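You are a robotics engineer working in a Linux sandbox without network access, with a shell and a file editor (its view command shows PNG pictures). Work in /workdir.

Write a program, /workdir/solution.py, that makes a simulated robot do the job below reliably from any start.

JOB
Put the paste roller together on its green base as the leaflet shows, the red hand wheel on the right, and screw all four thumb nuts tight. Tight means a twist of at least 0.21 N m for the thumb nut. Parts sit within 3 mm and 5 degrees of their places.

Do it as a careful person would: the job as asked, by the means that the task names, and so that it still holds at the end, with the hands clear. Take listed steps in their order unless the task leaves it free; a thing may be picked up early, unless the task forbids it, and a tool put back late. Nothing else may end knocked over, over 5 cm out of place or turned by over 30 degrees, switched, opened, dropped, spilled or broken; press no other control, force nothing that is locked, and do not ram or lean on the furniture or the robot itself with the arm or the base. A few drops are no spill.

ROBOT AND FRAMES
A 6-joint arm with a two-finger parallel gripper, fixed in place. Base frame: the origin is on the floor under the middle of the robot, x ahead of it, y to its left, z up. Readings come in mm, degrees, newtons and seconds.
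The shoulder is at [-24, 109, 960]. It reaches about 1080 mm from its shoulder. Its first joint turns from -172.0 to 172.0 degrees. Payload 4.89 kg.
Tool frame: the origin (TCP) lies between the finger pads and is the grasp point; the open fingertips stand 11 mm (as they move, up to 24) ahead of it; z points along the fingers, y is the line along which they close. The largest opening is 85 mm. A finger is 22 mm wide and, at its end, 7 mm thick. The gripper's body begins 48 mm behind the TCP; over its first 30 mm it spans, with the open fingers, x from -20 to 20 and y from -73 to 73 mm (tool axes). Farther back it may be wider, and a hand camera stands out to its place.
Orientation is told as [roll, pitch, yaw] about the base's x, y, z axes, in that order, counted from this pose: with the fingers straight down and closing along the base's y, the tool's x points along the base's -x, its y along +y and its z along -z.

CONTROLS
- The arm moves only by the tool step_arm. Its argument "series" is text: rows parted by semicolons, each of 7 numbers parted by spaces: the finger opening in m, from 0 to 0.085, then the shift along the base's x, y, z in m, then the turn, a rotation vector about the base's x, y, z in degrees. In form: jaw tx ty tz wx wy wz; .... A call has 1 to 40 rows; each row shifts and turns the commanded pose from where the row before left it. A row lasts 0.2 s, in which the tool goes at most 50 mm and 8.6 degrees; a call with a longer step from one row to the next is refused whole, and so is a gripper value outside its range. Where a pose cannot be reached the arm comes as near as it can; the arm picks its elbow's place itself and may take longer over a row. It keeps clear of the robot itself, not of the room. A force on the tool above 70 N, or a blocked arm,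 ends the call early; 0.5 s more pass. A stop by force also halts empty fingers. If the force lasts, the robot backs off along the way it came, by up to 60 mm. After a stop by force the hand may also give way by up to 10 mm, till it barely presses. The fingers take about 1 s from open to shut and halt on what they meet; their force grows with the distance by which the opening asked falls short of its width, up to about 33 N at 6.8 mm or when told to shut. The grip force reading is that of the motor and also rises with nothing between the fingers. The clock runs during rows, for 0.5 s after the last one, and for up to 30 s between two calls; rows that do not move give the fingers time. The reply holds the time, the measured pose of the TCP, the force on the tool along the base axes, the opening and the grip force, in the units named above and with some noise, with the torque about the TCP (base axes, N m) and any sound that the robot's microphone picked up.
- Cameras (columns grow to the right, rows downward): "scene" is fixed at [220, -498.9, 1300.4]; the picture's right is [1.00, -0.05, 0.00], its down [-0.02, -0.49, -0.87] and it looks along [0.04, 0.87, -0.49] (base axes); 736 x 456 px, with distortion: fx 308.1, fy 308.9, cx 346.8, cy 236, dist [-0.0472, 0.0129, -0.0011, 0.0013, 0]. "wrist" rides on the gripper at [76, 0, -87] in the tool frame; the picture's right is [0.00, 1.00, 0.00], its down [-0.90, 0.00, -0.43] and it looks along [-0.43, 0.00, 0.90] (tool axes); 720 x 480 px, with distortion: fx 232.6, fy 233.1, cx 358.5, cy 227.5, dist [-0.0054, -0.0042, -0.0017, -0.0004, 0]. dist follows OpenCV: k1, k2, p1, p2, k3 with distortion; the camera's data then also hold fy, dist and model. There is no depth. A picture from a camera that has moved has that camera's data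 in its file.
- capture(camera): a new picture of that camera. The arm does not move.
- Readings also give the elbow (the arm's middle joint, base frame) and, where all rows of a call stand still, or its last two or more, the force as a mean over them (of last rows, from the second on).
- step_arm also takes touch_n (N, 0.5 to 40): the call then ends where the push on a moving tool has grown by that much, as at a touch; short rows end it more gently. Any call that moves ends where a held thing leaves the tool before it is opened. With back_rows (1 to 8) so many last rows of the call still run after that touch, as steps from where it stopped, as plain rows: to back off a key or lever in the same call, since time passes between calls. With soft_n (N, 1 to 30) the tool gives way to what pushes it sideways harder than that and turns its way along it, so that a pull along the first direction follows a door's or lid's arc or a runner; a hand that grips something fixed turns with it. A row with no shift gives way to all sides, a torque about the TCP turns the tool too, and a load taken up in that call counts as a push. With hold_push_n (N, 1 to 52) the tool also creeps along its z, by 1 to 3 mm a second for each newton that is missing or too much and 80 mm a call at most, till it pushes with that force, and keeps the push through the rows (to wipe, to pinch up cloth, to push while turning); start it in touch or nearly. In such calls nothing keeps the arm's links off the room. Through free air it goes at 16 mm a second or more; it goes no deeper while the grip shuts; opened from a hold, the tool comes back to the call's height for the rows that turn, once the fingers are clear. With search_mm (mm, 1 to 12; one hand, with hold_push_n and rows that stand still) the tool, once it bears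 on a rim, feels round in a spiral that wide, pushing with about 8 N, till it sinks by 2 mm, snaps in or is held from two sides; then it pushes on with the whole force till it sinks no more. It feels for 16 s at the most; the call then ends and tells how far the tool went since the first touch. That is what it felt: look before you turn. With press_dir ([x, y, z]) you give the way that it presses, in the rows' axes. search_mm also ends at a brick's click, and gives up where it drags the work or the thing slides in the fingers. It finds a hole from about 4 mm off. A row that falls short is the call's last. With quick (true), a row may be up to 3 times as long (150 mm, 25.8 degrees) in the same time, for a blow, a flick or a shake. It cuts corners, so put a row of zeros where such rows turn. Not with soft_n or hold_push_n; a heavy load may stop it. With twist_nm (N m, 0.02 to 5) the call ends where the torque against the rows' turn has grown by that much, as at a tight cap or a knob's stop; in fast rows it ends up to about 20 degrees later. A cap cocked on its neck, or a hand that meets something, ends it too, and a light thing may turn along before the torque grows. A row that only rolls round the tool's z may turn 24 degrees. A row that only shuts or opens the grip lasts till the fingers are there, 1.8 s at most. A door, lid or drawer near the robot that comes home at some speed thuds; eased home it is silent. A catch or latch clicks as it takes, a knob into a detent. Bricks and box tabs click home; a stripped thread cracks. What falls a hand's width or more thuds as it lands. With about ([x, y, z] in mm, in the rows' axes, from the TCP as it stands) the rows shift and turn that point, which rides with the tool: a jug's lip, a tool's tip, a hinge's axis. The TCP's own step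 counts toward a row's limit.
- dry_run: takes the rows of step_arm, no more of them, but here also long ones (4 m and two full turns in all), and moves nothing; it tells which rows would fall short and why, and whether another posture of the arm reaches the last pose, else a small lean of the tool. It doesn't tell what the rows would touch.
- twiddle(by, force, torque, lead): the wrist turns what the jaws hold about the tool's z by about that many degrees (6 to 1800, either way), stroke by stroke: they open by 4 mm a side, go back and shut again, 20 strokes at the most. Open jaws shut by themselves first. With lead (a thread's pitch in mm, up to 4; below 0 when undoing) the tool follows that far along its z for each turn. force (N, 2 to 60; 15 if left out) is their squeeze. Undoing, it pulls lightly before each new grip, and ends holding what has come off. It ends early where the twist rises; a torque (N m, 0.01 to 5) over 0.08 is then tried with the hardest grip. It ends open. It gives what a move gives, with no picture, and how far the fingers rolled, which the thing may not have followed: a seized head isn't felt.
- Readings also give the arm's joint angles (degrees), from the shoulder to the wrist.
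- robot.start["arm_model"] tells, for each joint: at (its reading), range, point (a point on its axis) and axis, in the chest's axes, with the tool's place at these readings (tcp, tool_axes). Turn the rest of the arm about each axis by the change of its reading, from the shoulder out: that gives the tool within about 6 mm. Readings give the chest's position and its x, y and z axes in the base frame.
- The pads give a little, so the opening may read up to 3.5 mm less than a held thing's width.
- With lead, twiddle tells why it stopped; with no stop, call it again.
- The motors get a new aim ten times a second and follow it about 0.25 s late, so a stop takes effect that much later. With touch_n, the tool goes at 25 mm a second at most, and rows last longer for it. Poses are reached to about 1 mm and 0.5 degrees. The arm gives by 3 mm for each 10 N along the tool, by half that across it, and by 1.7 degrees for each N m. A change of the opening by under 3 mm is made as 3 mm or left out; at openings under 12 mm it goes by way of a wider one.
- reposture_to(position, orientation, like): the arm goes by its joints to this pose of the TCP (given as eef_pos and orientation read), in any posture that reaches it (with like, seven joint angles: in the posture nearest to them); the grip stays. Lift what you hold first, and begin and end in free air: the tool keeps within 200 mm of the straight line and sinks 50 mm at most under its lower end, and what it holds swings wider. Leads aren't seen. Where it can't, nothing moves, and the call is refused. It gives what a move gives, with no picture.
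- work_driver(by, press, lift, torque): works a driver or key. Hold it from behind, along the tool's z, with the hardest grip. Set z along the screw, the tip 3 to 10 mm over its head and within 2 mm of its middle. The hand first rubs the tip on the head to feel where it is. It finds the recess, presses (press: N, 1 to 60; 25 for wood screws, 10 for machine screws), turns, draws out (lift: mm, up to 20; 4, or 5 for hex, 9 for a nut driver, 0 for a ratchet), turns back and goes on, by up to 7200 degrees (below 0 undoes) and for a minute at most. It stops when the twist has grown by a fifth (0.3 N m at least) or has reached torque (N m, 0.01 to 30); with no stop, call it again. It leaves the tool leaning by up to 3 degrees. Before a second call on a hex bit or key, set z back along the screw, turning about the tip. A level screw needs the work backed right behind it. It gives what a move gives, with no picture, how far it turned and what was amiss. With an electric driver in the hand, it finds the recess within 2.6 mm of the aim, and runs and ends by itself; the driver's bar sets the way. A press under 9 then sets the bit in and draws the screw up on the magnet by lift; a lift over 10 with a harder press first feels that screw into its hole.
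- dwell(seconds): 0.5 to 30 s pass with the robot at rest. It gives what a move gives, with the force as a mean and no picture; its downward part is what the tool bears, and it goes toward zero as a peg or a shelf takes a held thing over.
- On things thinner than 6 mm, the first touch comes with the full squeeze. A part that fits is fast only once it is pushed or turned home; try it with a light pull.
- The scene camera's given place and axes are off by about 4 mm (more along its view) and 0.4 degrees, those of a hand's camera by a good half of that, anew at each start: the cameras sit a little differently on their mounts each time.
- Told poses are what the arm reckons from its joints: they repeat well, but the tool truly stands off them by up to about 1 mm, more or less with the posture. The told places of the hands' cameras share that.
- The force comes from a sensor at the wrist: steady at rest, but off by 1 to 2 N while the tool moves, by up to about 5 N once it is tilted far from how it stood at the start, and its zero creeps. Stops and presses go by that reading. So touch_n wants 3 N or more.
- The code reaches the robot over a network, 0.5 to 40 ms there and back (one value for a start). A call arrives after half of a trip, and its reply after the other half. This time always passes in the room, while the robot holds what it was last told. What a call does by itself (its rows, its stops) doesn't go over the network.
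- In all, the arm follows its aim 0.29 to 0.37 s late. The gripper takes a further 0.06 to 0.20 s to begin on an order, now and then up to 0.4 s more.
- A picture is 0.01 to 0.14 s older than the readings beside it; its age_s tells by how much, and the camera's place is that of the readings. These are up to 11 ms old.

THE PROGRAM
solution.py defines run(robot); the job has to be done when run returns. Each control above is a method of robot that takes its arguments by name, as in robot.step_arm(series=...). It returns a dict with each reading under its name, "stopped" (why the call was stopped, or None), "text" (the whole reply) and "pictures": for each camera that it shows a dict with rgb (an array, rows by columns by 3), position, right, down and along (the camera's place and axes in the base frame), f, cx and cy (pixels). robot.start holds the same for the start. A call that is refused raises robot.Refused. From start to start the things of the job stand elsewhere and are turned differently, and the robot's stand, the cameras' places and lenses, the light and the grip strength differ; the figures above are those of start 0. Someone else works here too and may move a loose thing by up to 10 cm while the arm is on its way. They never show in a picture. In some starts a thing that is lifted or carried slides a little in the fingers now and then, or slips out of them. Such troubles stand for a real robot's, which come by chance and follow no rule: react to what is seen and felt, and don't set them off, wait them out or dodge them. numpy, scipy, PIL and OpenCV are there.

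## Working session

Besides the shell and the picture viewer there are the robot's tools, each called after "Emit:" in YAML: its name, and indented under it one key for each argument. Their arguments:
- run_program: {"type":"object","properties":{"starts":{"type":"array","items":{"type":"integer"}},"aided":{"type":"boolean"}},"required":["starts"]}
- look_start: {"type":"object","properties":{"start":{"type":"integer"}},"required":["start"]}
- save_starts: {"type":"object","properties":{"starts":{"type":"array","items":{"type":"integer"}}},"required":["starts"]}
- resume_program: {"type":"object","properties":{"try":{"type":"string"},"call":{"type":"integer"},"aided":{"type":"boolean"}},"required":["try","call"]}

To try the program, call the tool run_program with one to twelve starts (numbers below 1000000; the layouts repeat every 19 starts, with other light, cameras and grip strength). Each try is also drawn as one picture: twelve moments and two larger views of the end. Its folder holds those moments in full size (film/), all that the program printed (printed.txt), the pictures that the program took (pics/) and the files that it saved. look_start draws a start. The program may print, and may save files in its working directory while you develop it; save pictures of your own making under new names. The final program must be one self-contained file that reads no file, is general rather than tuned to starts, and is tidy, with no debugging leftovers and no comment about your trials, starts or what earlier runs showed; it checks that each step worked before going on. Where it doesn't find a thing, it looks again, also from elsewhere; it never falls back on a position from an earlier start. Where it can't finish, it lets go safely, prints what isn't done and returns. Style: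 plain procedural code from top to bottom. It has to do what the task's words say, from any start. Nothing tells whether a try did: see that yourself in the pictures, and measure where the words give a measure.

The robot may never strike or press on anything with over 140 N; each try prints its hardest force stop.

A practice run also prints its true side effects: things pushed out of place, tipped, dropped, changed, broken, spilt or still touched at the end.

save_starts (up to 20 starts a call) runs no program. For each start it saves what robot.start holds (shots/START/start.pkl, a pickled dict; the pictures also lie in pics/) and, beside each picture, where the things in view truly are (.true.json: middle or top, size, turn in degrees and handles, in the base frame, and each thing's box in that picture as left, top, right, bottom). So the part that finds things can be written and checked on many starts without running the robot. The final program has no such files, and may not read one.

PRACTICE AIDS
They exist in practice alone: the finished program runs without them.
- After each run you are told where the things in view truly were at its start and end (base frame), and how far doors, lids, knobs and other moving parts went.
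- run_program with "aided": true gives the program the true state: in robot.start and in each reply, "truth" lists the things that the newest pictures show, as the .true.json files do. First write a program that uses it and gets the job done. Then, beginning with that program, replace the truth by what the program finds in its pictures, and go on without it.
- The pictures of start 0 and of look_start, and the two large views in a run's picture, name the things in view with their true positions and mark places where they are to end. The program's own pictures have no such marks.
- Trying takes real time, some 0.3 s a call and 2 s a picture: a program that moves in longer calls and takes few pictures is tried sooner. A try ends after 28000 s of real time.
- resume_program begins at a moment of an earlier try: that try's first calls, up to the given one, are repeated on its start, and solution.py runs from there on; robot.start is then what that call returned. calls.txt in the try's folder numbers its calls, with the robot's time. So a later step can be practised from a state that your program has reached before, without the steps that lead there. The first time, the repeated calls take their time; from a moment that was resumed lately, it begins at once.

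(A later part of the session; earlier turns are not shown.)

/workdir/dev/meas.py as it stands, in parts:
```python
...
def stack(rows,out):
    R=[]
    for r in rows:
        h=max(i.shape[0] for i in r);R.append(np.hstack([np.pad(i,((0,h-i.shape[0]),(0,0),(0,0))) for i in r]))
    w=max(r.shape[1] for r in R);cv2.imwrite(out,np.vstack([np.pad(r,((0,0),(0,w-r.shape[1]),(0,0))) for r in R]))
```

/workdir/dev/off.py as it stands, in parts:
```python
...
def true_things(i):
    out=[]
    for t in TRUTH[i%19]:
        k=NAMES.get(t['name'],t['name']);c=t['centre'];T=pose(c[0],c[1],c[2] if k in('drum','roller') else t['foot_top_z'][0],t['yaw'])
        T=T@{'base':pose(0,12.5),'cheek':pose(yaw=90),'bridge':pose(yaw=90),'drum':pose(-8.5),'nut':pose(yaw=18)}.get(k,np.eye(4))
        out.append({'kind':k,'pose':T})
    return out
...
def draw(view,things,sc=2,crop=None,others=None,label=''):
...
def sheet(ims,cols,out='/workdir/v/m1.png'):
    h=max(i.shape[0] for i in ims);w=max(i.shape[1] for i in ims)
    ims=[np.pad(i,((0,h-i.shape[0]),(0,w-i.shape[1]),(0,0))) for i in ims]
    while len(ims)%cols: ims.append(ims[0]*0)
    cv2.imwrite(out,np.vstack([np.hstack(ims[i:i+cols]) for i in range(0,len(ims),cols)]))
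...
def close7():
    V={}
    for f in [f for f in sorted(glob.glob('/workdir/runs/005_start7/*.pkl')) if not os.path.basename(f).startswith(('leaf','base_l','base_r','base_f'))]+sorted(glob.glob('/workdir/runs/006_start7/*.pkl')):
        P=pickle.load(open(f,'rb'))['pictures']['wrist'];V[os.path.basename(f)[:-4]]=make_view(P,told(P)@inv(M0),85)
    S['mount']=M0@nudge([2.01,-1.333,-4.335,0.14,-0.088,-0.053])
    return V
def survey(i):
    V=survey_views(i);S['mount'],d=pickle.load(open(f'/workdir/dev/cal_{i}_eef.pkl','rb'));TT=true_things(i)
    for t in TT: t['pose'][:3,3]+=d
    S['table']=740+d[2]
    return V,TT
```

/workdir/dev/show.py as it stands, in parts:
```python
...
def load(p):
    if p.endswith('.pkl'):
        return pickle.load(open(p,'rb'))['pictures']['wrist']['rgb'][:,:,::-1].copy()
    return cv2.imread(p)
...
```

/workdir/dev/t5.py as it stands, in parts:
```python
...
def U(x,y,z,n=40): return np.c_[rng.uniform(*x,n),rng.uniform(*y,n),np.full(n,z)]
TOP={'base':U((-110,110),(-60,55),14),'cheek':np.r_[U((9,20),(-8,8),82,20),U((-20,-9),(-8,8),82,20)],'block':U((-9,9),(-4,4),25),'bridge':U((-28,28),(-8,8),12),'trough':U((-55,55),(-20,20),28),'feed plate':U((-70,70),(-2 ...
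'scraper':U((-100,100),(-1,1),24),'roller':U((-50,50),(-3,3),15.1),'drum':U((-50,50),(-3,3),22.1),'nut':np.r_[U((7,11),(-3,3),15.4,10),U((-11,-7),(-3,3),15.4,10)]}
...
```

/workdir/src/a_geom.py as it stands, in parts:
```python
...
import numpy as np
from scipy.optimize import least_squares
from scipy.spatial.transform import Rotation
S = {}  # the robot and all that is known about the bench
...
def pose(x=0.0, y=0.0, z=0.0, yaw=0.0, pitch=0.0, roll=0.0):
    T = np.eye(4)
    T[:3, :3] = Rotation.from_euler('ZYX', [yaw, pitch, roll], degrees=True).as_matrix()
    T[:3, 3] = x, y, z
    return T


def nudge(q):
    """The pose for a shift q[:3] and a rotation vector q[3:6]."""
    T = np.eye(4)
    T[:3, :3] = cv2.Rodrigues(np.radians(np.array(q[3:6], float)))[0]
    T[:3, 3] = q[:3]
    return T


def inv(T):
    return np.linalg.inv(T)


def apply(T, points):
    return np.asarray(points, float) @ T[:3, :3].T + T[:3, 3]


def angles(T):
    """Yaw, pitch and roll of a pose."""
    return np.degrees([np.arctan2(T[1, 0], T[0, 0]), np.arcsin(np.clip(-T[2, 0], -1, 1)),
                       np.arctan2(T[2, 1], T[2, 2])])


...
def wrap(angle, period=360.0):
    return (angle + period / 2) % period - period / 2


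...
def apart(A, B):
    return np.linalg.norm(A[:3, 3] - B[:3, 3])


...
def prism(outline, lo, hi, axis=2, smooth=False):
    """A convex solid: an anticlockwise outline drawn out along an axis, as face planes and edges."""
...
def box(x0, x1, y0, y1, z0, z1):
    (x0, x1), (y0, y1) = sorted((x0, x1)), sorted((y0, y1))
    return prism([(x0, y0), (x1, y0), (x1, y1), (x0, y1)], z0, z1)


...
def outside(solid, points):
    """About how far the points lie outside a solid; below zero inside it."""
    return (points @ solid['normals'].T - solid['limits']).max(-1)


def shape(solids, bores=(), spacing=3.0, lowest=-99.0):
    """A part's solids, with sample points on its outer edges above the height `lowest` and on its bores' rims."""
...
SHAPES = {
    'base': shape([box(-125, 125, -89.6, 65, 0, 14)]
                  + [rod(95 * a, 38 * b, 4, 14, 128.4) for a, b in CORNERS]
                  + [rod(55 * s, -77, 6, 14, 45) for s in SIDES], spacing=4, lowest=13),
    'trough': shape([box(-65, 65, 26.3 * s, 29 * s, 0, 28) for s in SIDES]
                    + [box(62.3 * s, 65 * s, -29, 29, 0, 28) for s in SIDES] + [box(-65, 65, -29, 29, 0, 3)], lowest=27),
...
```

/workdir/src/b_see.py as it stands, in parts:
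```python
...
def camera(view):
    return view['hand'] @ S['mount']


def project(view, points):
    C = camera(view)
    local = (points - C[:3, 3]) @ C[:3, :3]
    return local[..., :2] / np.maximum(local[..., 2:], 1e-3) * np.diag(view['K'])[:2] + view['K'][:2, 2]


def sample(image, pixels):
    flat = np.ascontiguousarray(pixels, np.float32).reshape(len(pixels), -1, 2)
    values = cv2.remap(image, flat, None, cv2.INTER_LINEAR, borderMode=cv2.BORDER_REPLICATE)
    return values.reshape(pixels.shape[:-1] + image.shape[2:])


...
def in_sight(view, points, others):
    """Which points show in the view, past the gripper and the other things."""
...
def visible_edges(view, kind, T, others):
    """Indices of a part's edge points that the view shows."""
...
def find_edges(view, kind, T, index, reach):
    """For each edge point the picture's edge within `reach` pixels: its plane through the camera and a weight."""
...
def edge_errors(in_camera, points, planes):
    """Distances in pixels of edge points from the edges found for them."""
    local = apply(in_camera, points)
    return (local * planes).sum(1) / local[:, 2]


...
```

View /workdir/v/m1.png

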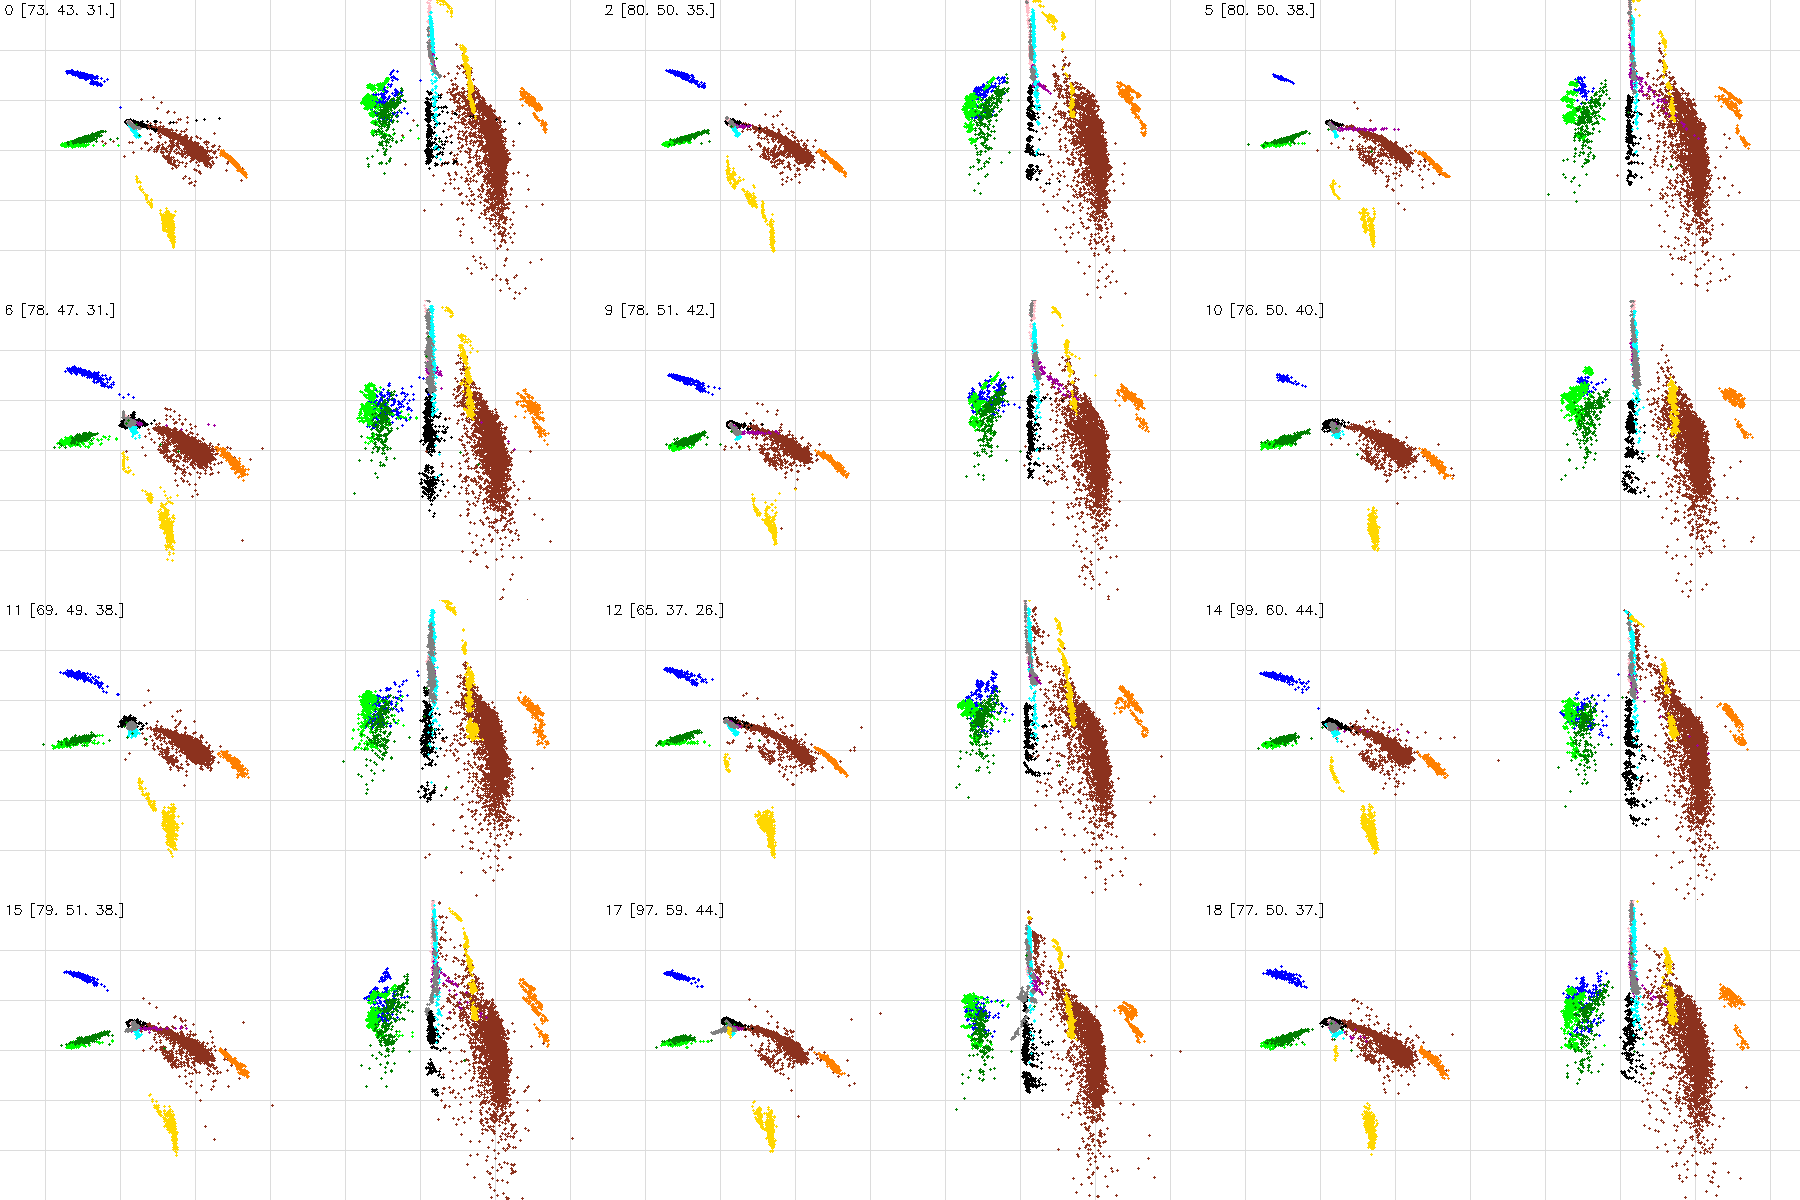

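```bash
cd /workdir; python - <<'E'
import pickle,numpy as np
np.set_printoptions(precision=2,suppress=True,linewidth=170)
for i in (0,11):
    s=pickle.load(open(f'shots/{i}/start.pkl','rb'))
    print({k:v for k,v in s.items() if k not in('pictures','text','arm_model')}); print(s['arm_model'])
for i in range(19):
    s=pickle.load(open(f'shots/{i}/start.pkl','rb'));print(i,s['eef_pos'],s['chest position'],s['arm_model']['joints'][0]['point'] if 'joints' in s['arm_model'] else '')
E
cd dev; python - <<'E'
from off import *
ims=[]
for i in (11,14):
    V,TT=survey(i)
    ims+=[draw(V[k],[],1) for k in (0,7)]
sheet(ims,2)
E
```

```text
{'stopped': None, 't': 0.0, 'eef_pos': [313.4, 364.8, 1139.7], 'orientation': [0.1, 0.0, 0.0], 'ft_force': [0.0, 0.0, 0.0], 'wrist_torque': [0.0, 0.0, 0.0], 'grip_width': 85.2, 'finger_force': 0.1, 'joint angles': [37.6, -9.3, 0.0, 99.0, 89.8, 89.9, 37.6], 'elbow': [1.1, -36.9, 1379.0], 'chest position': [-0.2, -0.1, 960.0], 'chest axes': [[1.0, 0.0, 0.0], [0.0, 1.0, 0.0], [0.0, 0.0, 1.0]]}
{'at': [37.61, -9.34, 0.0, 99.03, 89.79, 89.92, 37.64], 'range': [[-170.0, 170.0], [-95.0, 112.0], [0.0, 0.0], [2.0, 164.0], [-66.0, 273.0], [-170.0, 170.0], [-175.0, 175.0]], 'point': [[60.0, 0.0, 0.0], [-24.2, 109.3, 0.0], [-24.2, 109.3, 0.0], [1.1, -36.5, 419.4], [311.6, 202.7, 421.5], [234.1, 303.3, 421.5], [313.4, 364.5, 321.6]], 'axis': [[0.0, 0.0, 1.0], [-0.6102, 0.7922, 0.0], [0.0, 0.0, 0.0], [-0.6102, 0.7922, 0.0], [0.6102, -0.7922, 0.0], [-0.7922, -0.6102, -0.0017], [0.0005, 0.0021, -1.0]], 'slides': [False, False, False, False, False, False, False], 'tcp': [313.5, 364.8, 179.6], 'tool_axes': [[-1.0, 0.0007, -0.0005], [0.0007, 1.0, 0.0021], [0.0005, 0.0021, -1.0]]}
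{'stopped': None, 't': 0.0, 'eef_pos': [356.0, 358.0, 1140.4], 'orientation': [0.0, 0.0, 0.1], 'ft_force': [0.0, 0.0, 0.0], 'wrist_torque': [0.0, 0.0, 0.0], 'grip_width': 85.3, 'finger_force': 0.0, 'joint angles': [33.6, -6.4, 0.0, 96.4, 90.0, 90.0, 33.5], 'elbow': [17.0, -19.9, 1382.1], 'chest position': [-0.1, 0.2, 960.0], 'chest axes': [[1.0, 0.0, 0.0], [0.0, 1.0, 0.0], [0.0, 0.0, 1.0]]}
{'at': [33.65, -6.38, 0.0, 96.39, 90.03, 89.97, 33.52], 'range': [[-170.0, 170.0], [-95.0, 112.0], [0.0, 0.0], [2.0, 164.0], [-66.0, 273.0], [-170.0, 170.0], [-175.0, 175.0]], 'point': [[60.0, 0.0, 0.0], [-16.5, 114.9, 0.0], [-16.5, 114.9, 0.0], [16.8, -20.3, 422.4], [343.1, 196.9, 422.3], [272.8, 302.6, 422.3], [356.0, 358.1, 322.3]], 'axis': [[0.0, 0.0, 1.0], [-0.5541, 0.8325, 0.0], [0.0, 0.0, 0.0], [-0.5541, 0.8325, 0.0], [0.5541, -0.8325, 0.0], [-0.8325, -0.5541, -0.0003], [0.0, 0.0006, -1.0]], 'slides': [False, False, False, False, False, False, False], 'tcp': [356.0, 358.1, 180.3], 'tool_axes': [[-1.0, -0.0023, 0.0], [-0.0023, 1.0, 0.0006], [0.0, 0.0006, -1.0]]}
0 [313.4, 364.8, 1139.7] [-0.2, -0.1, 960.0] 
1 [403.7, 367.7, 1141.2] [-0.1, -0.0, 960.1] 
2 [485.1, 275.8, 1109.1] [-0.2, 0.2, 960.1] 
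3 [559.6, 146.8, 1067.7] [-0.1, 0.1, 960.1] 
4 [492.0, 189.7, 1137.3] [-0.1, 0.1, 959.8] 
5 [579.7, -151.6, 1128.5] [-0.1, -0.1, 960.0] 
6 [439.7, -221.6, 1084.2] [0.0, -0.0, 960.0] 
7 [529.2, -185.3, 1087.0] [0.2, 0.1, 959.9] 
8 [447.8, 395.6, 1131.3] [0.0, 0.1, 960.0] 
9 [381.5, 303.5, 1090.3] [0.0, 0.1, 959.9] 
10 [514.1, 170.6, 1092.9] [0.0, -0.0, 960.0] 
11 [356.0, 358.0, 1140.4] [-0.1, 0.2, 960.0] 
12 [254.6, 376.0, 1051.0] [-0.2, 0.2, 960.1] 
13 [427.2, -283.6, 1119.0] [0.0, 0.0, 960.1] 
14 [360.3, -245.8, 1049.9] [-0.2, -0.0, 960.0] 
15 [522.9, 108.2, 1131.7] [0.1, 0.1, 960.2] 
16 [620.0, 137.9, 1045.8] [0.1, -0.0, 960.1] 
17 [577.1, -145.1, 1087.7] [0.0, 0.0, 960.0] 
18 [496.1, 168.5, 1128.9] [-0.2, 0.1, 960.0] 
```

View /workdir/v/m1.png

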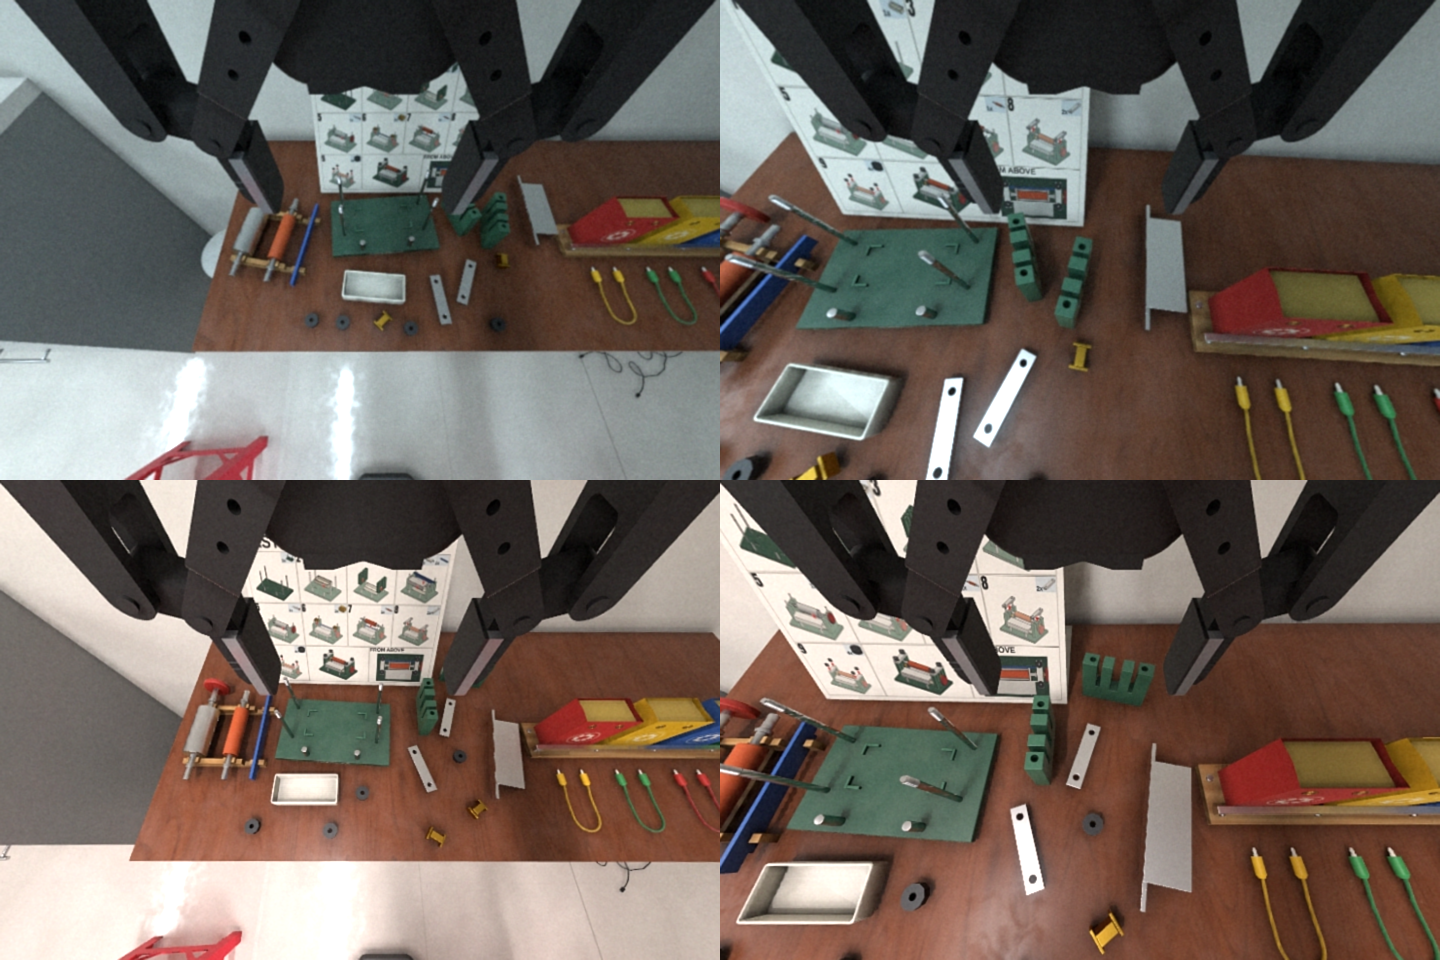

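```bash
cd /workdir/dev; cat > t6.py <<'E'
from off import *
def orthov(v,x0,x1,y0,y1,z,s=1):
    y,x=np.meshgrid(np.arange(y1,y0,-1/s),np.arange(x1,x0,-1/s));X=np.stack([x,y,x*0+z],-1)
    px=project(v,X);ok=in_sight(v,X.reshape(-1,3),[]).reshape(x.shape)
    return sample(v['rgb'],px),ok
ims=[]
for i in (14,0,9):
    V,TT=survey(i);b=TT[0]['pose'][:3,3];f=[t for t in TT if t['kind']=='feed plate'][0]['pose']
    for z in (15,50,80,110,130,150):
        A=[orthov(v,b[0]-160,b[0]+120,b[1]-620,b[1]-330,740+z) for v in [V[0]]+V[6:]]
        red=[(a[...,0]>1.9*a[...,1])&(a[...,2]>0.85*a[...,1]) for a,ok in A]
        n=sum(ok*1. for a,ok in A);m=sum(r*ok*1. for r,(a,ok) in zip(red,A))
        im=np.clip(sum(a*ok[...,None] for a,ok in A)/np.maximum(n,1)[...,None]*1.3,0,255).astype(np.uint8)[...,::-1].copy()
        im[(m>=n)&(n>2)]=(255,0,255)
        c=apply(f,[[-75,-28,0],[75,-28,0],[75,28,0],[-75,28,0]]);cv2.polylines(im,[np.int32(np.c_[b[1]-330-c[:,1],b[0]+120-c[:,0]])],True,(0,255,0))
        for k in range(0,300,20):
            for j in range(0,300,20): im[min(k,279),min(j,289)]=255
        ims.append(cv2.putText(im,f'{i} z{z}',(4,14),0,0.5,(0,255,255)))
sheet(ims,6)
for i in range(19):
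    TT=true_things(i);b=TT[0]['pose'][:3,3];f=[t for t in TT if t['kind']=='feed plate'][0]['pose'];print(i,b[:2].round(),(f[:2,3]-b[:2]).round(),angles(f)[0].round())
E
python t6.py
```

```text
0 [800. 158.] [  32. -376.] 173.0
1 [938.  81.] [-162. -324.] 176.0
2 [746. 168.] [-172. -418.] 13.0
3 [796. 141.] [ -72. -318.] -1.0
4 [824. 163.] [ 106. -377.] -3.0
5 [739. 126.] [ -85. -313.] -5.0
6 [941.  63.] [-147. -393.] 20.0
7 [843.  27.] [ -83. -331.] 8.0
8 [890. 116.] [-112. -357.] -161.0
9 [842.  55.] [ -47. -336.] 2.0
10 [798.  65.] [-161. -367.] 13.0
11 [945.  48.] [  27. -387.] -4.0
12 [776. 241.] [-125. -375.] -161.0
13 [840. 100.] [  97. -335.] -9.0
14 [874. 158.] [ -71. -373.] -11.0
15 [780.  40.] [ -24. -322.] 6.0
16 [868. 206.] [ -75. -400.] -1.0
17 [919. 169.] [ -62. -406.] 19.0
18 [834. 100.] [-119. -346.] 16.0
```

View /workdir/v/m1.png

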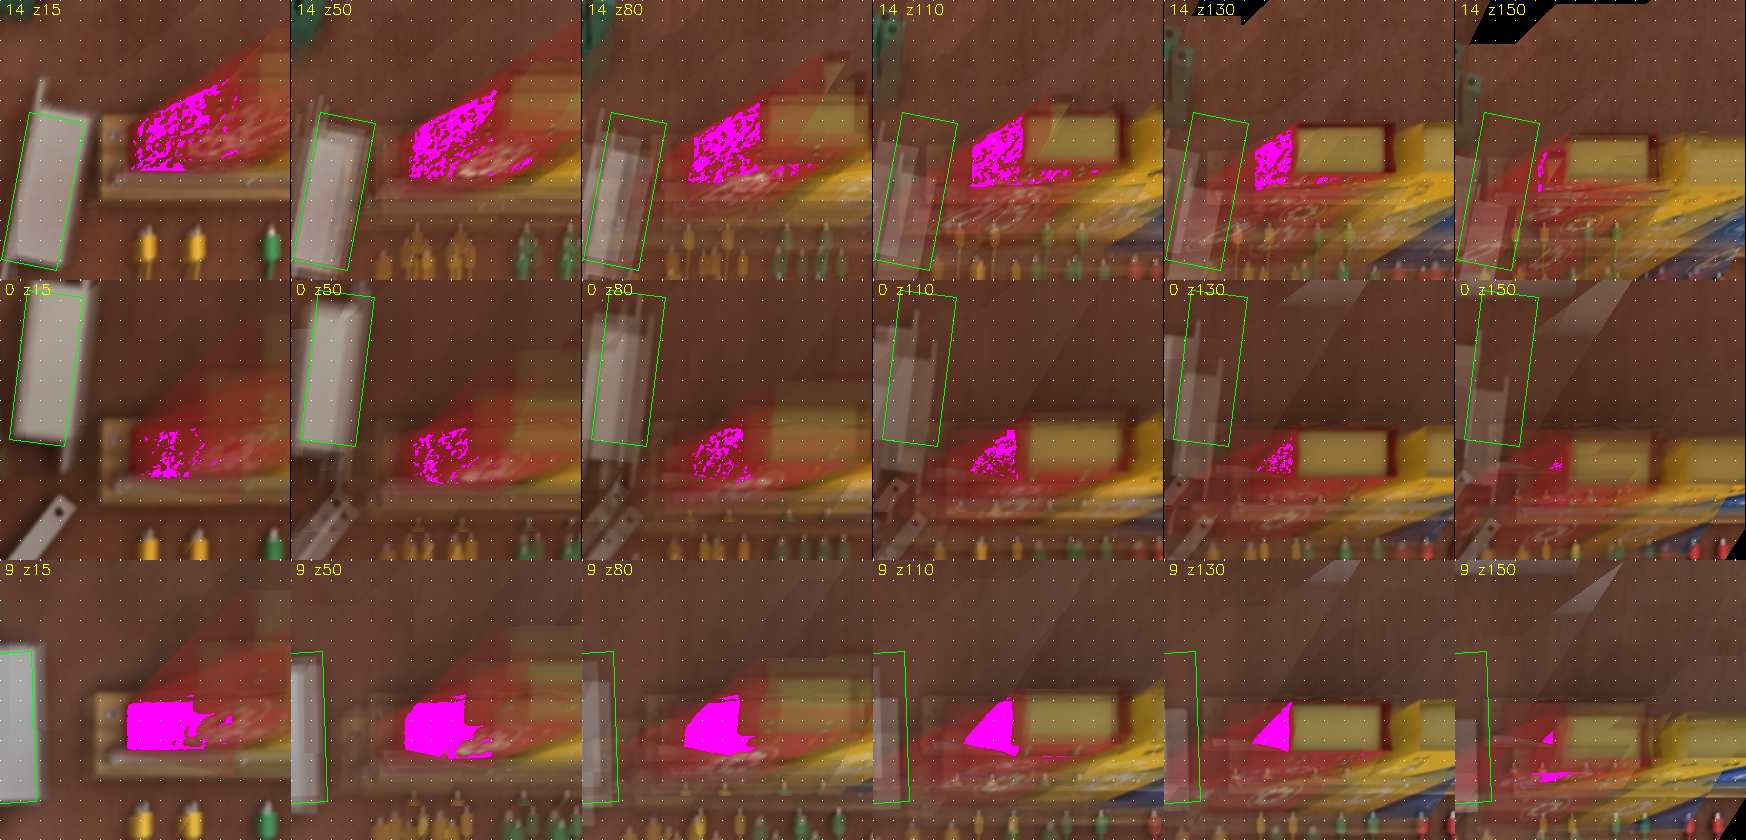

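```bash
cd /workdir/dev; python - <<'E'
from off import *
ims=[]
V,TT=survey(17)
ims+=[draw(V[k],[],2,(300,200,720,480)) for k in (7,8,9)]
for i in (16,17,11):
    im=cv2.imread(f'/workdir/shots/{i}/pics/'+[f for f in os.listdir(f'/workdir/shots/{i}/pics') if f.endswith('scene.png')][0]);ims.append(im)
sheet(ims,2)
E
```

```text
(no output)
```

View /workdir/v/m1.png

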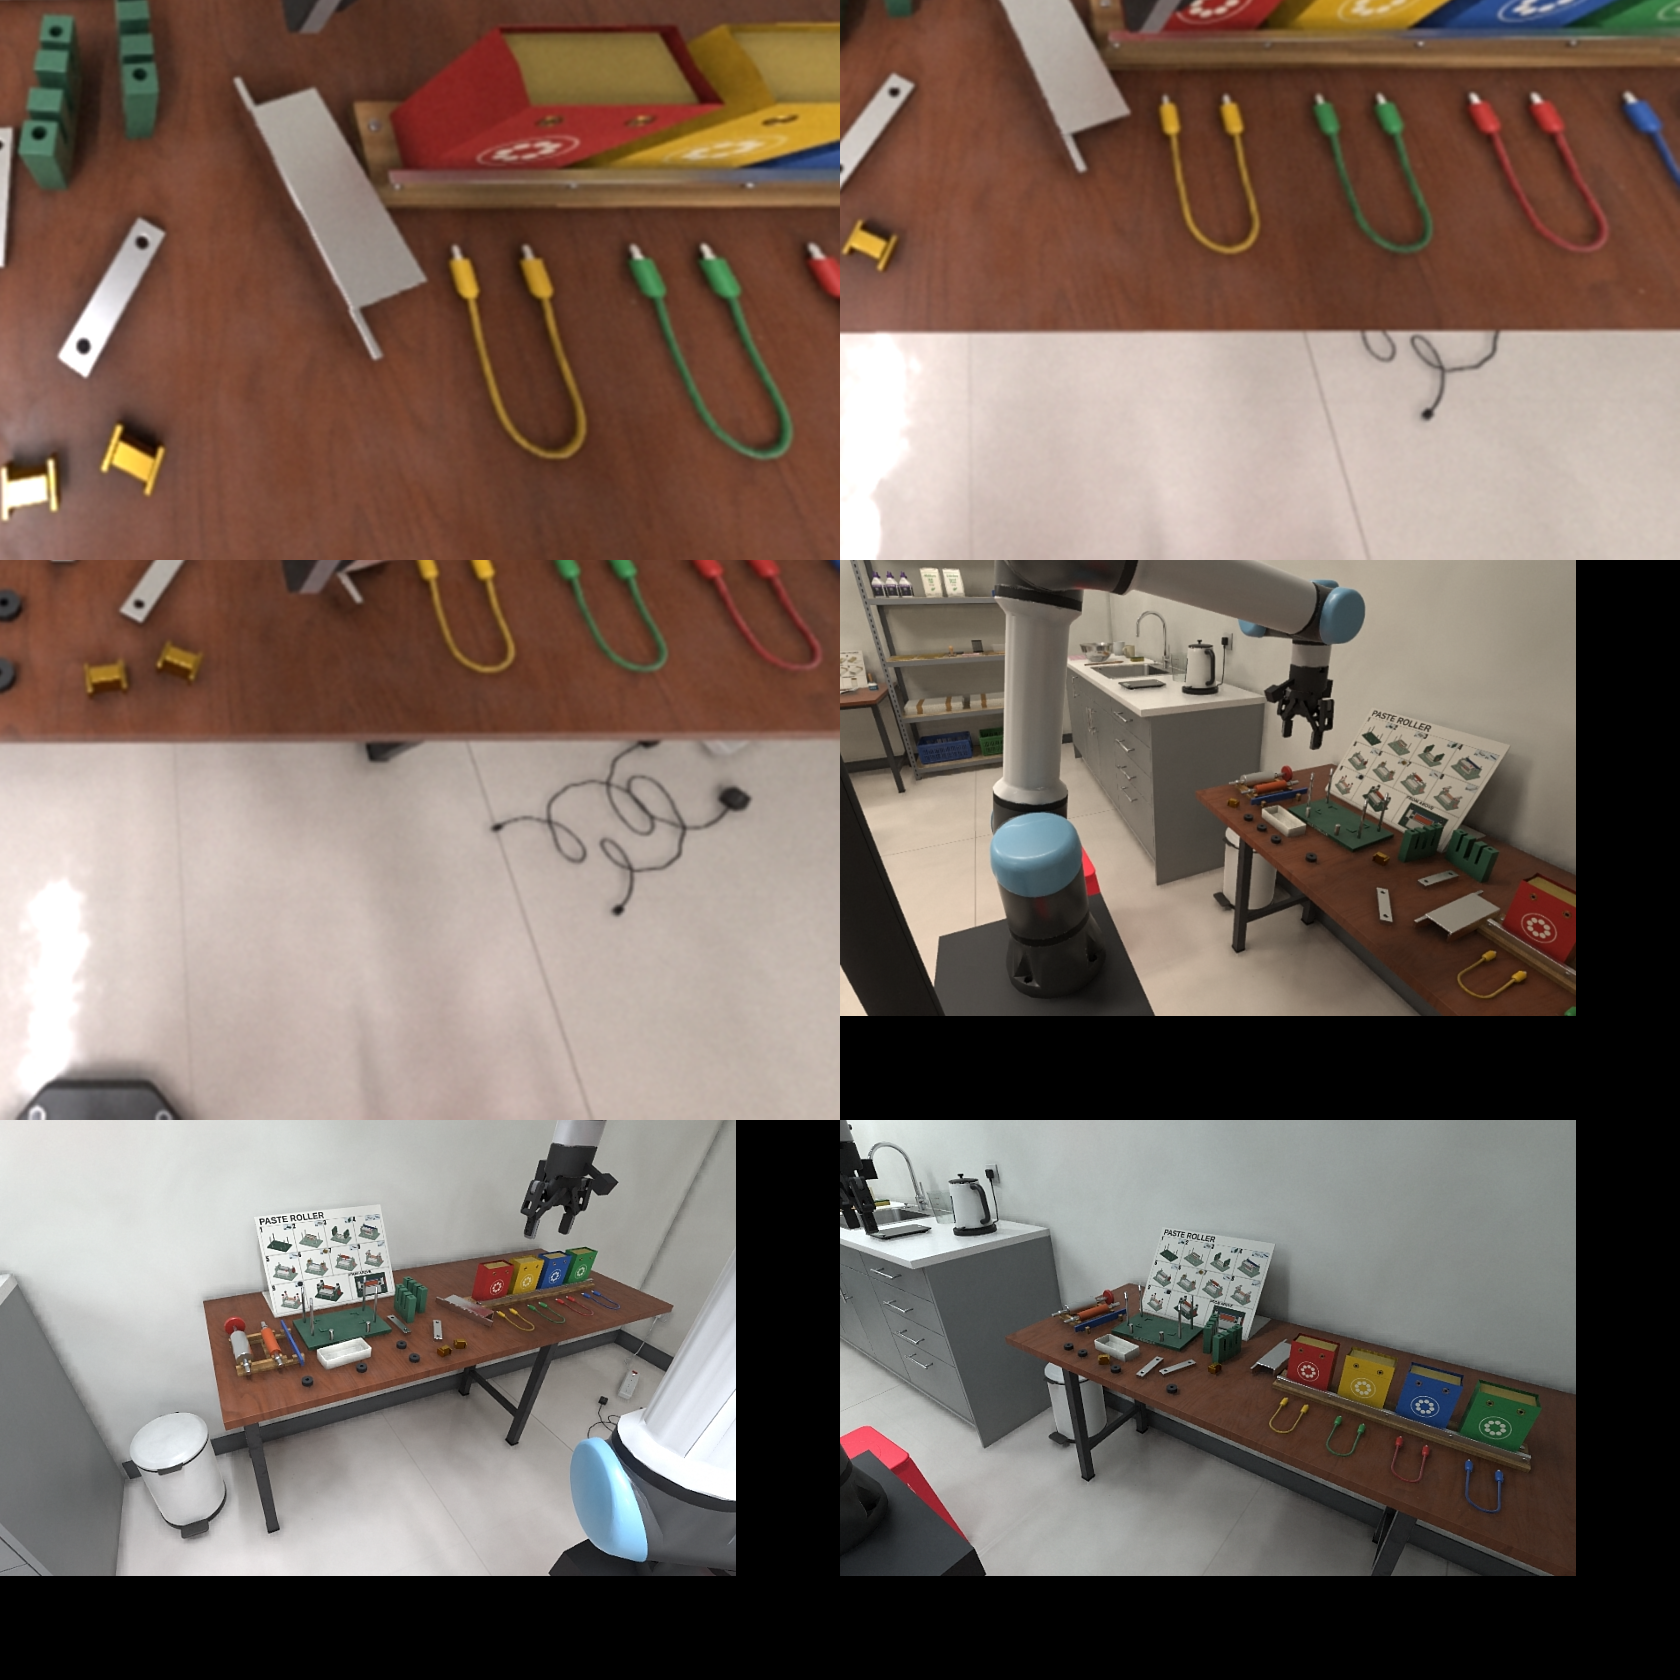

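```bash
cd /workdir
cat > src/c_find.py <<'E'


# ---------------------------------------------------------------- finding things

def tint(rgb):
    """Log of red and of blue over green, with the camera's colour cast taken out."""
    logs = np.log(rgb + 4)
    return logs[..., ::2] - logs[..., 1:2] - S['cast']


def balance_white(view):
    """Takes the colour cast from the bright, nearly grey pixels of a view."""
    S['cast'] = np.zeros(2, np.float32)
    pixels = view['rgb'].reshape(-1, 3)
    pixels = pixels[(pixels[:, 1] > np.median(pixels[:, 1])) & (pixels.max(1) < 245)]
    for width in (0.3, 0.15, 0.08):
        tints = tint(pixels)
        S['cast'] = S['cast'] + np.median(tints[abs(tints).max(1) < width], 0)


def likeness(rgb, kind):
    """From 0 to 1: how well colours suit a kind of thing."""
    tints = tint(rgb)
    inside = [np.minimum(tints - COLOURS[name][::2], COLOURS[name][1::2] - tints).min(-1) for name in LOOKS[kind][0]]
    return np.clip(0.5 + np.max(inside, 0) / 0.08, 0, 1)


def colour_map(views, kind, grid):
    """The likeness at a grid of places, as a mean over the views that show them."""
    points = grid.reshape(-1, 3)
    total, weights = np.zeros(len(points)), np.full(len(points), 1e-7)
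    for view in views:
        weight = in_sight(view, points, ()) / ((points - camera(view)[:3, 3]) ** 2).sum(1)
        total += weight * likeness(sample(view['rgb'], project(view, grid)), kind).ravel()
        weights += weight
    return (total / weights).reshape(grid.shape[:2]).astype(np.float32)


def level_grid(x, y, z, half, cell):
    steps = np.arange(-int(half / cell), int(half / cell) + 1) * cell
    return np.stack(np.broadcast_arrays(x + steps[:, None], y + steps[None, :], z), -1)


def guesses(views, kind, rest, around, half, count):
    """Poses, as (contrast, pose), at which a thing's cross-section stands out by its colour.

    `rest` is the thing's pose when it rests unturned at the origin of the table top.
    """
    corners = apply(rest, SHAPES[kind]['corners'])
    radius = np.hypot(corners[:, 0], corners[:, 1]).max()
    level = min(rest[2, 3] + LOOKS[kind][1], corners[:, 2].max() - 1) if rest[2, 2] > 0.9 else corners[:, 2].max() - 4
    cell, step = (2.0 if radius < 130 else 4.0), np.clip(300 / radius, 3, 12)
    period = LOOKS[kind][2] if abs(rest[2, 2]) > 0.9 else 360
    grid = level_grid(*around[:2], S['table'] + level, half, cell)
    colours, patch, peaks = colour_map(views, kind, grid), level_grid(0, 0, level, radius + 12, cell), []
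    for yaw in np.arange(0, period - 1, step):
        local = apply(inv(pose(yaw=yaw) @ rest), patch)
        gap = np.min([outside(solid, local) for solid in SHAPES[kind]['solids']
                      if apply(rest, solid['corners'])[:, 2].max() > level], 0)
        body = binary_fill_holes(gap < 0)
        rim = (gap > 2) & (gap < 9) & ~body
        contrast = cv2.filter2D(colours, -1, body / body.sum() - rim / rim.sum(), borderType=cv2.BORDER_CONSTANT)
        tops = (contrast >= cv2.dilate(contrast, np.ones((9, 9)))) & (contrast > 0.15)
        peaks += [(contrast[i, j], *grid[i, j, :2], yaw) for i, j in np.argwhere(tops)]
    kept = []
    for peak in sorted(peaks, reverse=True):
        if len(kept) < count and all(np.hypot(peak[1] - x, peak[2] - y) > radius / 2
                                     or abs(wrap(peak[3] - yaw, period)) > period / 5 for _, x, y, yaw in kept):
            kept.append(peak)
    return [(contrast, pose(x, y, S['table'], yaw) @ rest) for contrast, x, y, yaw in kept]


def overlap(a, b):
    """Whether two things would take up the same room."""
    middles = [apply(inv(two['pose']) @ one['pose'], [solid['middle'] for solid in SHAPES[one['kind']]['solids']])
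               for one, two in ((a, b), (b, a))]
    return any(outside(solid, points).min() < 3 for points, thing in zip(middles, (b, a))
               for solid in SHAPES[thing['kind']]['solids'])


def detect(views, kind, rests, around, half, others, count=1):
    """Up to `count` things of a kind within `half` mm of a place, found by colour and confirmed by their edges."""
    fits = []
    for rest in rests:
        for contrast, T in guesses(views, kind, rest, around, half, 3 + 5 * count):
            nearest = sorted(views, key=lambda view: apart(camera(view), T))[:6]
            T, share, edges = fit(kind, T, nearest, ON_TABLE, others, (6, 4, 2.5, 1.5))
            if share > 0.4 and edges > 30:
                fits.append({'kind': kind, 'pose': T, 'score': share * np.sqrt(contrast)})
    found = []
    for thing in sorted(fits, key=lambda thing: -thing['score']):
        if len(found) < count and thing['score'] > 0.2 and not any(overlap(thing, other) for other in found + others):
            found.append(thing)
    return found


def calibrate(views, things):
    """Refines the camera's mount, the table's height and the things' poses so that all views agree."""
    def state(q):
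        moves = [nudge([x, y, q[6], 0, 0, turn]) for x, y, turn in q[7:].reshape(-1, 3)]
        return S['mount'] @ nudge(q[:6]), [thing['pose'] @ move for thing, move in zip(things, moves)]

    def errors(q):
        mount, poses = state(q)
        return np.concatenate([weight * edge_errors(inv(view['hand'] @ mount) @ poses[k], points, planes)
                               for k, view, points, planes, weight in found] + [0.05 * q])

    for reach in (8, 5, 3, 2, 1.5):
        found = []
        for (k, thing), view in itertools.product(enumerate(things), views):
            kind, T = thing['kind'], thing['pose']
            index = visible_edges(view, kind, T, besides(thing))[::2]
            if len(index) > 3 and apart(camera(view), T) < 380:
                found.append((k, view, SHAPES[kind]['points'][index], *find_edges(view, kind, T, index, reach)))
        q = least_squares(errors, np.zeros(7 + 3 * len(things)), loss='cauchy', f_scale=reach / 4, max_nfev=12).x
        S['mount'], poses = state(q)
        S['table'] += q[6]
        for thing, T in zip(things, poses):
            thing['pose'] = T


def besides(*things):
    return [other for other in S['things'] if not any(other is thing for thing in things)]
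E
python - <<'E'
s=open('/workdir/src/a_geom.py').read()
s=s.replace("from scipy.optimize","from scipy.ndimage import binary_fill_holes\nfrom scipy.optimize")
s=s.rstrip()[:-1]+'''    'carton': shape([box(-25, 25, -52, 52, 0, 130)], spacing=4, lowest=30),
    'leaflet': shape([prism([(0, 0), (160, 0), (160, 277)], -210, 210, 0)], spacing=8),
}
COLOURS = {  # bounds of log(red / green), then of log(blue / green)
    'green': (-0.8, -0.12, -0.4, 0.08), 'blue': (-0.8, -0.06, 0.22, 1.2), 'brass': (-0.05, 0.36, -2.0, -0.42),
    'orange': (0.56, 1.1, -0.8, -0.15), 'red': (0.6, 2.0, -0.2, 0.3), 'grey': (-0.1, 0.13, -0.2, 0.12),
}
LOOKS = {  # a thing's colours, the height of its telling cross-section, and the turn that brings it onto itself
    'base': (['green'], 13, 360), 'trough': (['grey'], 27, 180), 'cheek': (['green'], 81, 180),
    'feed plate': (['grey'], 26, 360), 'scraper': (['blue'], 22, 180), 'drum': (['grey', 'red'], 0, 360),
    'block': (['brass'], 20, 180), 'roller': (['orange'], 10, 180), 'bridge': (['grey'], 11, 180),
    'nut': (['grey'], 14, 36), 'carton': (['red'], 60, 180), 'leaflet': (['grey'], 250, 360),
}
ON_TABLE = (9, 9, 0.3, 0.01, 0.01, 12)  # how far a guess at a resting thing's pose may be off
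'''
open('/workdir/src/a_geom.py','w').write(s)
E
cd dev; cat > t7.py <<'E'
from off import *
for i in map(int,sys.argv[1:]):
    V,TT=survey(i);balance_white(V[0]);S['things']=[];out=[];t0=time.time()
    b=TT[0]['pose'][:3,3]
    for kind,n,hs in (('base',1,[0]),('cheek',2,[0]),('roller',1,[32]),('drum',1,[32]),('scraper',1,[0,10]),('feed plate',1,[0]),('trough',1,[0]),('bridge',2,[0]),('block',2,[0]),('nut',4,[0])):
        F=detect(V,kind,[pose(z=h) for h in hs],b+[-50,-30,0],450,S['things'],n+1);S['things']+=F[:n];o=kind[:4]
        for k,f in enumerate(F):
            t=min((t for t in TT if t['kind']==kind),key=lambda t:apart(t['pose'],f['pose']));e=apart(t['pose'],f['pose']);a=abs(wrap(angles(t['pose'])[0]-angles(f['pose'])[0],LOOKS[kind][2]))
            o+=(' %.2f'%f['score']+(' !!%.0f/%.0f'%(e,a) if e>2 or a>4 else '')) if k<n else ' (%.2f)'%f['score']
        out.append(o+(' MISSING' if len(F)<n else ''))
    print(i,S['cast'],round(time.time()-t0),'|'.join(out),flush=True)
E
cat > par.sh <<'E'
#!/bin/bash
export OMP_NUM_THREADS=1 OPENBLAS_NUM_THREADS=1
python $1 0 2 5 6 9 10 > o1.txt 2>&1 & python $1 11 12 14 15 17 18 > o2.txt 2>&1; wait; cat o1.txt o2.txt
E
chmod +x par.sh; ./par.sh t7.py
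```

```text
0 [ 0.08 -0.06] 24 base 0.74|chee 0.64 0.54|roll 0.43|drum 0.36|scra 0.67|feed 0.89 (0.36)|trou 0.61|brid 0.80 0.79|bloc 0.70 0.63|nut 0.88 0.84 !!1/9 0.84 0.79
2 [ 0.04 -0.08] 21 base 0.77|chee 0.65 0.65|roll 0.55|drum 0.47|scra 0.79|feed 0.84 (0.40)|trou 0.74|brid 0.93 0.91 (0.29)|bloc 0.78 0.68|nut 0.92 0.90 0.90 !!1/5 0.89
5 [ 0.03 -0.04] 21 base 0.77|chee 0.73 0.59|roll 0.53|drum 0.45|scra 0.82 (0.21)|feed 0.91 (0.34)|trou 0.82|brid 0.93 0.76|bloc 0.78 0.74|nut 0.92 !!1/5 0.91 0.89 0.86
6 [ 0.08 -0.13] 24 base 0.71|chee 0.64 0.56|roll 0.50|drum 0.44|scra 0.74|feed 0.83|trou 0.72|brid 0.85 0.82 (0.29)|bloc 0.68 0.68|nut 0.83 0.81 0.80 0.79
9 [-0.    0.02] 22 base 0.79|chee 0.71 0.66|roll 0.54|drum 0.45|scra 0.77|feed 0.92 (0.35)|trou 0.77|brid 0.90 0.87|bloc 0.79 0.76|nut 0.92 0.90 0.83 MISSING
10 [-0.    0.01] 24 base 0.79|chee 0.67 0.67|roll 0.57|drum 0.48|scra 0.67|feed 0.89 (0.36)|trou 0.86|brid 0.94 0.86|bloc 0.69 0.67|nut 0.89 0.87 0.86 0.85
11 [-0.06  0.01] 27 base 0.72|chee 0.63 0.62|roll 0.52|drum 0.44|scra 0.68|feed 0.90|trou 0.79 (0.31)|brid 0.93 0.91 (0.43)|bloc 0.74 0.73|nut 0.92 0.89 0.88 !!0/5 0.85
12 [ 0.1  -0.06] 22 base 0.73|chee 0.68 0.65|roll 0.47|drum 0.47|scra 0.66|feed 0.83|trou 0.73|brid 0.90 0.87|bloc 0.70 0.69|nut 0.89 0.87 0.86 0.85
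14 [ 0.07 -0.05] 24 base 0.82|chee 0.75 0.65|roll 0.59|drum 0.53|scra 0.82|feed 0.86 (0.44)|trou 0.82|brid 0.95 0.78 (0.30)|bloc 0.77 0.70|nut 0.91 0.91 0.91 0.91
15 [ 0.02 -0.05] 22 base 0.77|chee 0.75 0.71|roll 0.55|drum 0.38 !!3/1|scra 0.80|feed 0.89 (0.46)|trou 0.84|brid 0.94 0.84|bloc 0.79 0.77 (0.27)|nut 0.95 0.93 !!1/4 0.90 0.87
17 [ 0.05 -0.03] 24 base 0.78|chee 0.66 0.57|roll 0.57|drum 0.48|scra 0.81|feed 0.80|trou 0.81 (0.39)|brid 0.94 0.89|bloc 0.77 0.70 (0.23)|nut 0.93 0.93 0.92 0.89
18 [ 0.01 -0.04] 24 base 0.78|chee 0.68 0.67|roll 0.50|drum 0.47|scra 0.74|feed 0.92 (0.36)|trou 0.82|brid 0.91 0.88 (0.36)|bloc 0.76 0.69|nut 0.95 0.94 0.90 0.89
```

```bash
cd /workdir/dev; python - <<'E'
from off import *
V,TT=survey(9);balance_white(V[0]);b=TT[0]['pose'][:3,3]
print([t['pose'][:2,3].round() for t in TT if t['kind']=='nut'])
for c,T in guesses(V,'nut',pose(),b+[-50,-30,0],450,23): print(round(c,2),T[:2,3].round(),angles(T)[0].round(),end='; ')
V=close7();TT=pickle.load(open('tt7.pkl','rb'))
for t in TT:
    if t['kind'] in('drum','roller'):
        t['pose'],s,n=fit(t['kind'],t['pose'],[v for k,v in V.items() if 'rack' in k],(3,3,3,.01,.01,3));print(t['pose'][:3,3],s)
sheet([draw(V[n],TT,2.2,c) for n,c in (('rack_-90',(130,200,550,480)),('rack_0',(150,200,570,480)),('rack_e',(150,200,570,480)),('rack_w',(150,200,570,480)))],2)
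E
```

```text
[array([646., 236.]), array([575., 152.]), array([698., -14.]), array([556.,  41.])]
0.9 [646. 235.] 24.0; 0.9 [646. 235.] 12.0; 0.89 [646. 235.] 0.0; 0.88 [700. -13.] 12.0; 0.88 [698. -13.] 24.0; 0.88 [700. -13.] 0.0; 0.86 [576. 151.] 24.0; 0.86 [576. 151.] 12.0; 0.85 [576. 151.] 0.0; 0.68 [ 646. -253.] 24.0; 0.67 [ 646. -253.] 12.0; 0.67 [ 772. -197.] 12.0; 0.66 [ 772. -197.] 24.0; 0.66 [ 804. -127.] 12.0; 0.66 [ 804. -127.] 24.0; 0.64 [ 772. -197.] 0.0; 0.64 [ 804. -127.] 0.0; 0.64 [ 646. -253.] 0.0; 0.63 [ 642. -173.] 24.0; 0.63 [ 642. -173.] 12.0; 0.6 [ 642. -173.] 0.0; 0.55 [354. 371.] 12.0; 0.54 [352. 371.] 24.0; [677.35 356.01 771.63] 0.6584278
[682.31 279.95 771.98] 0.7340976
```

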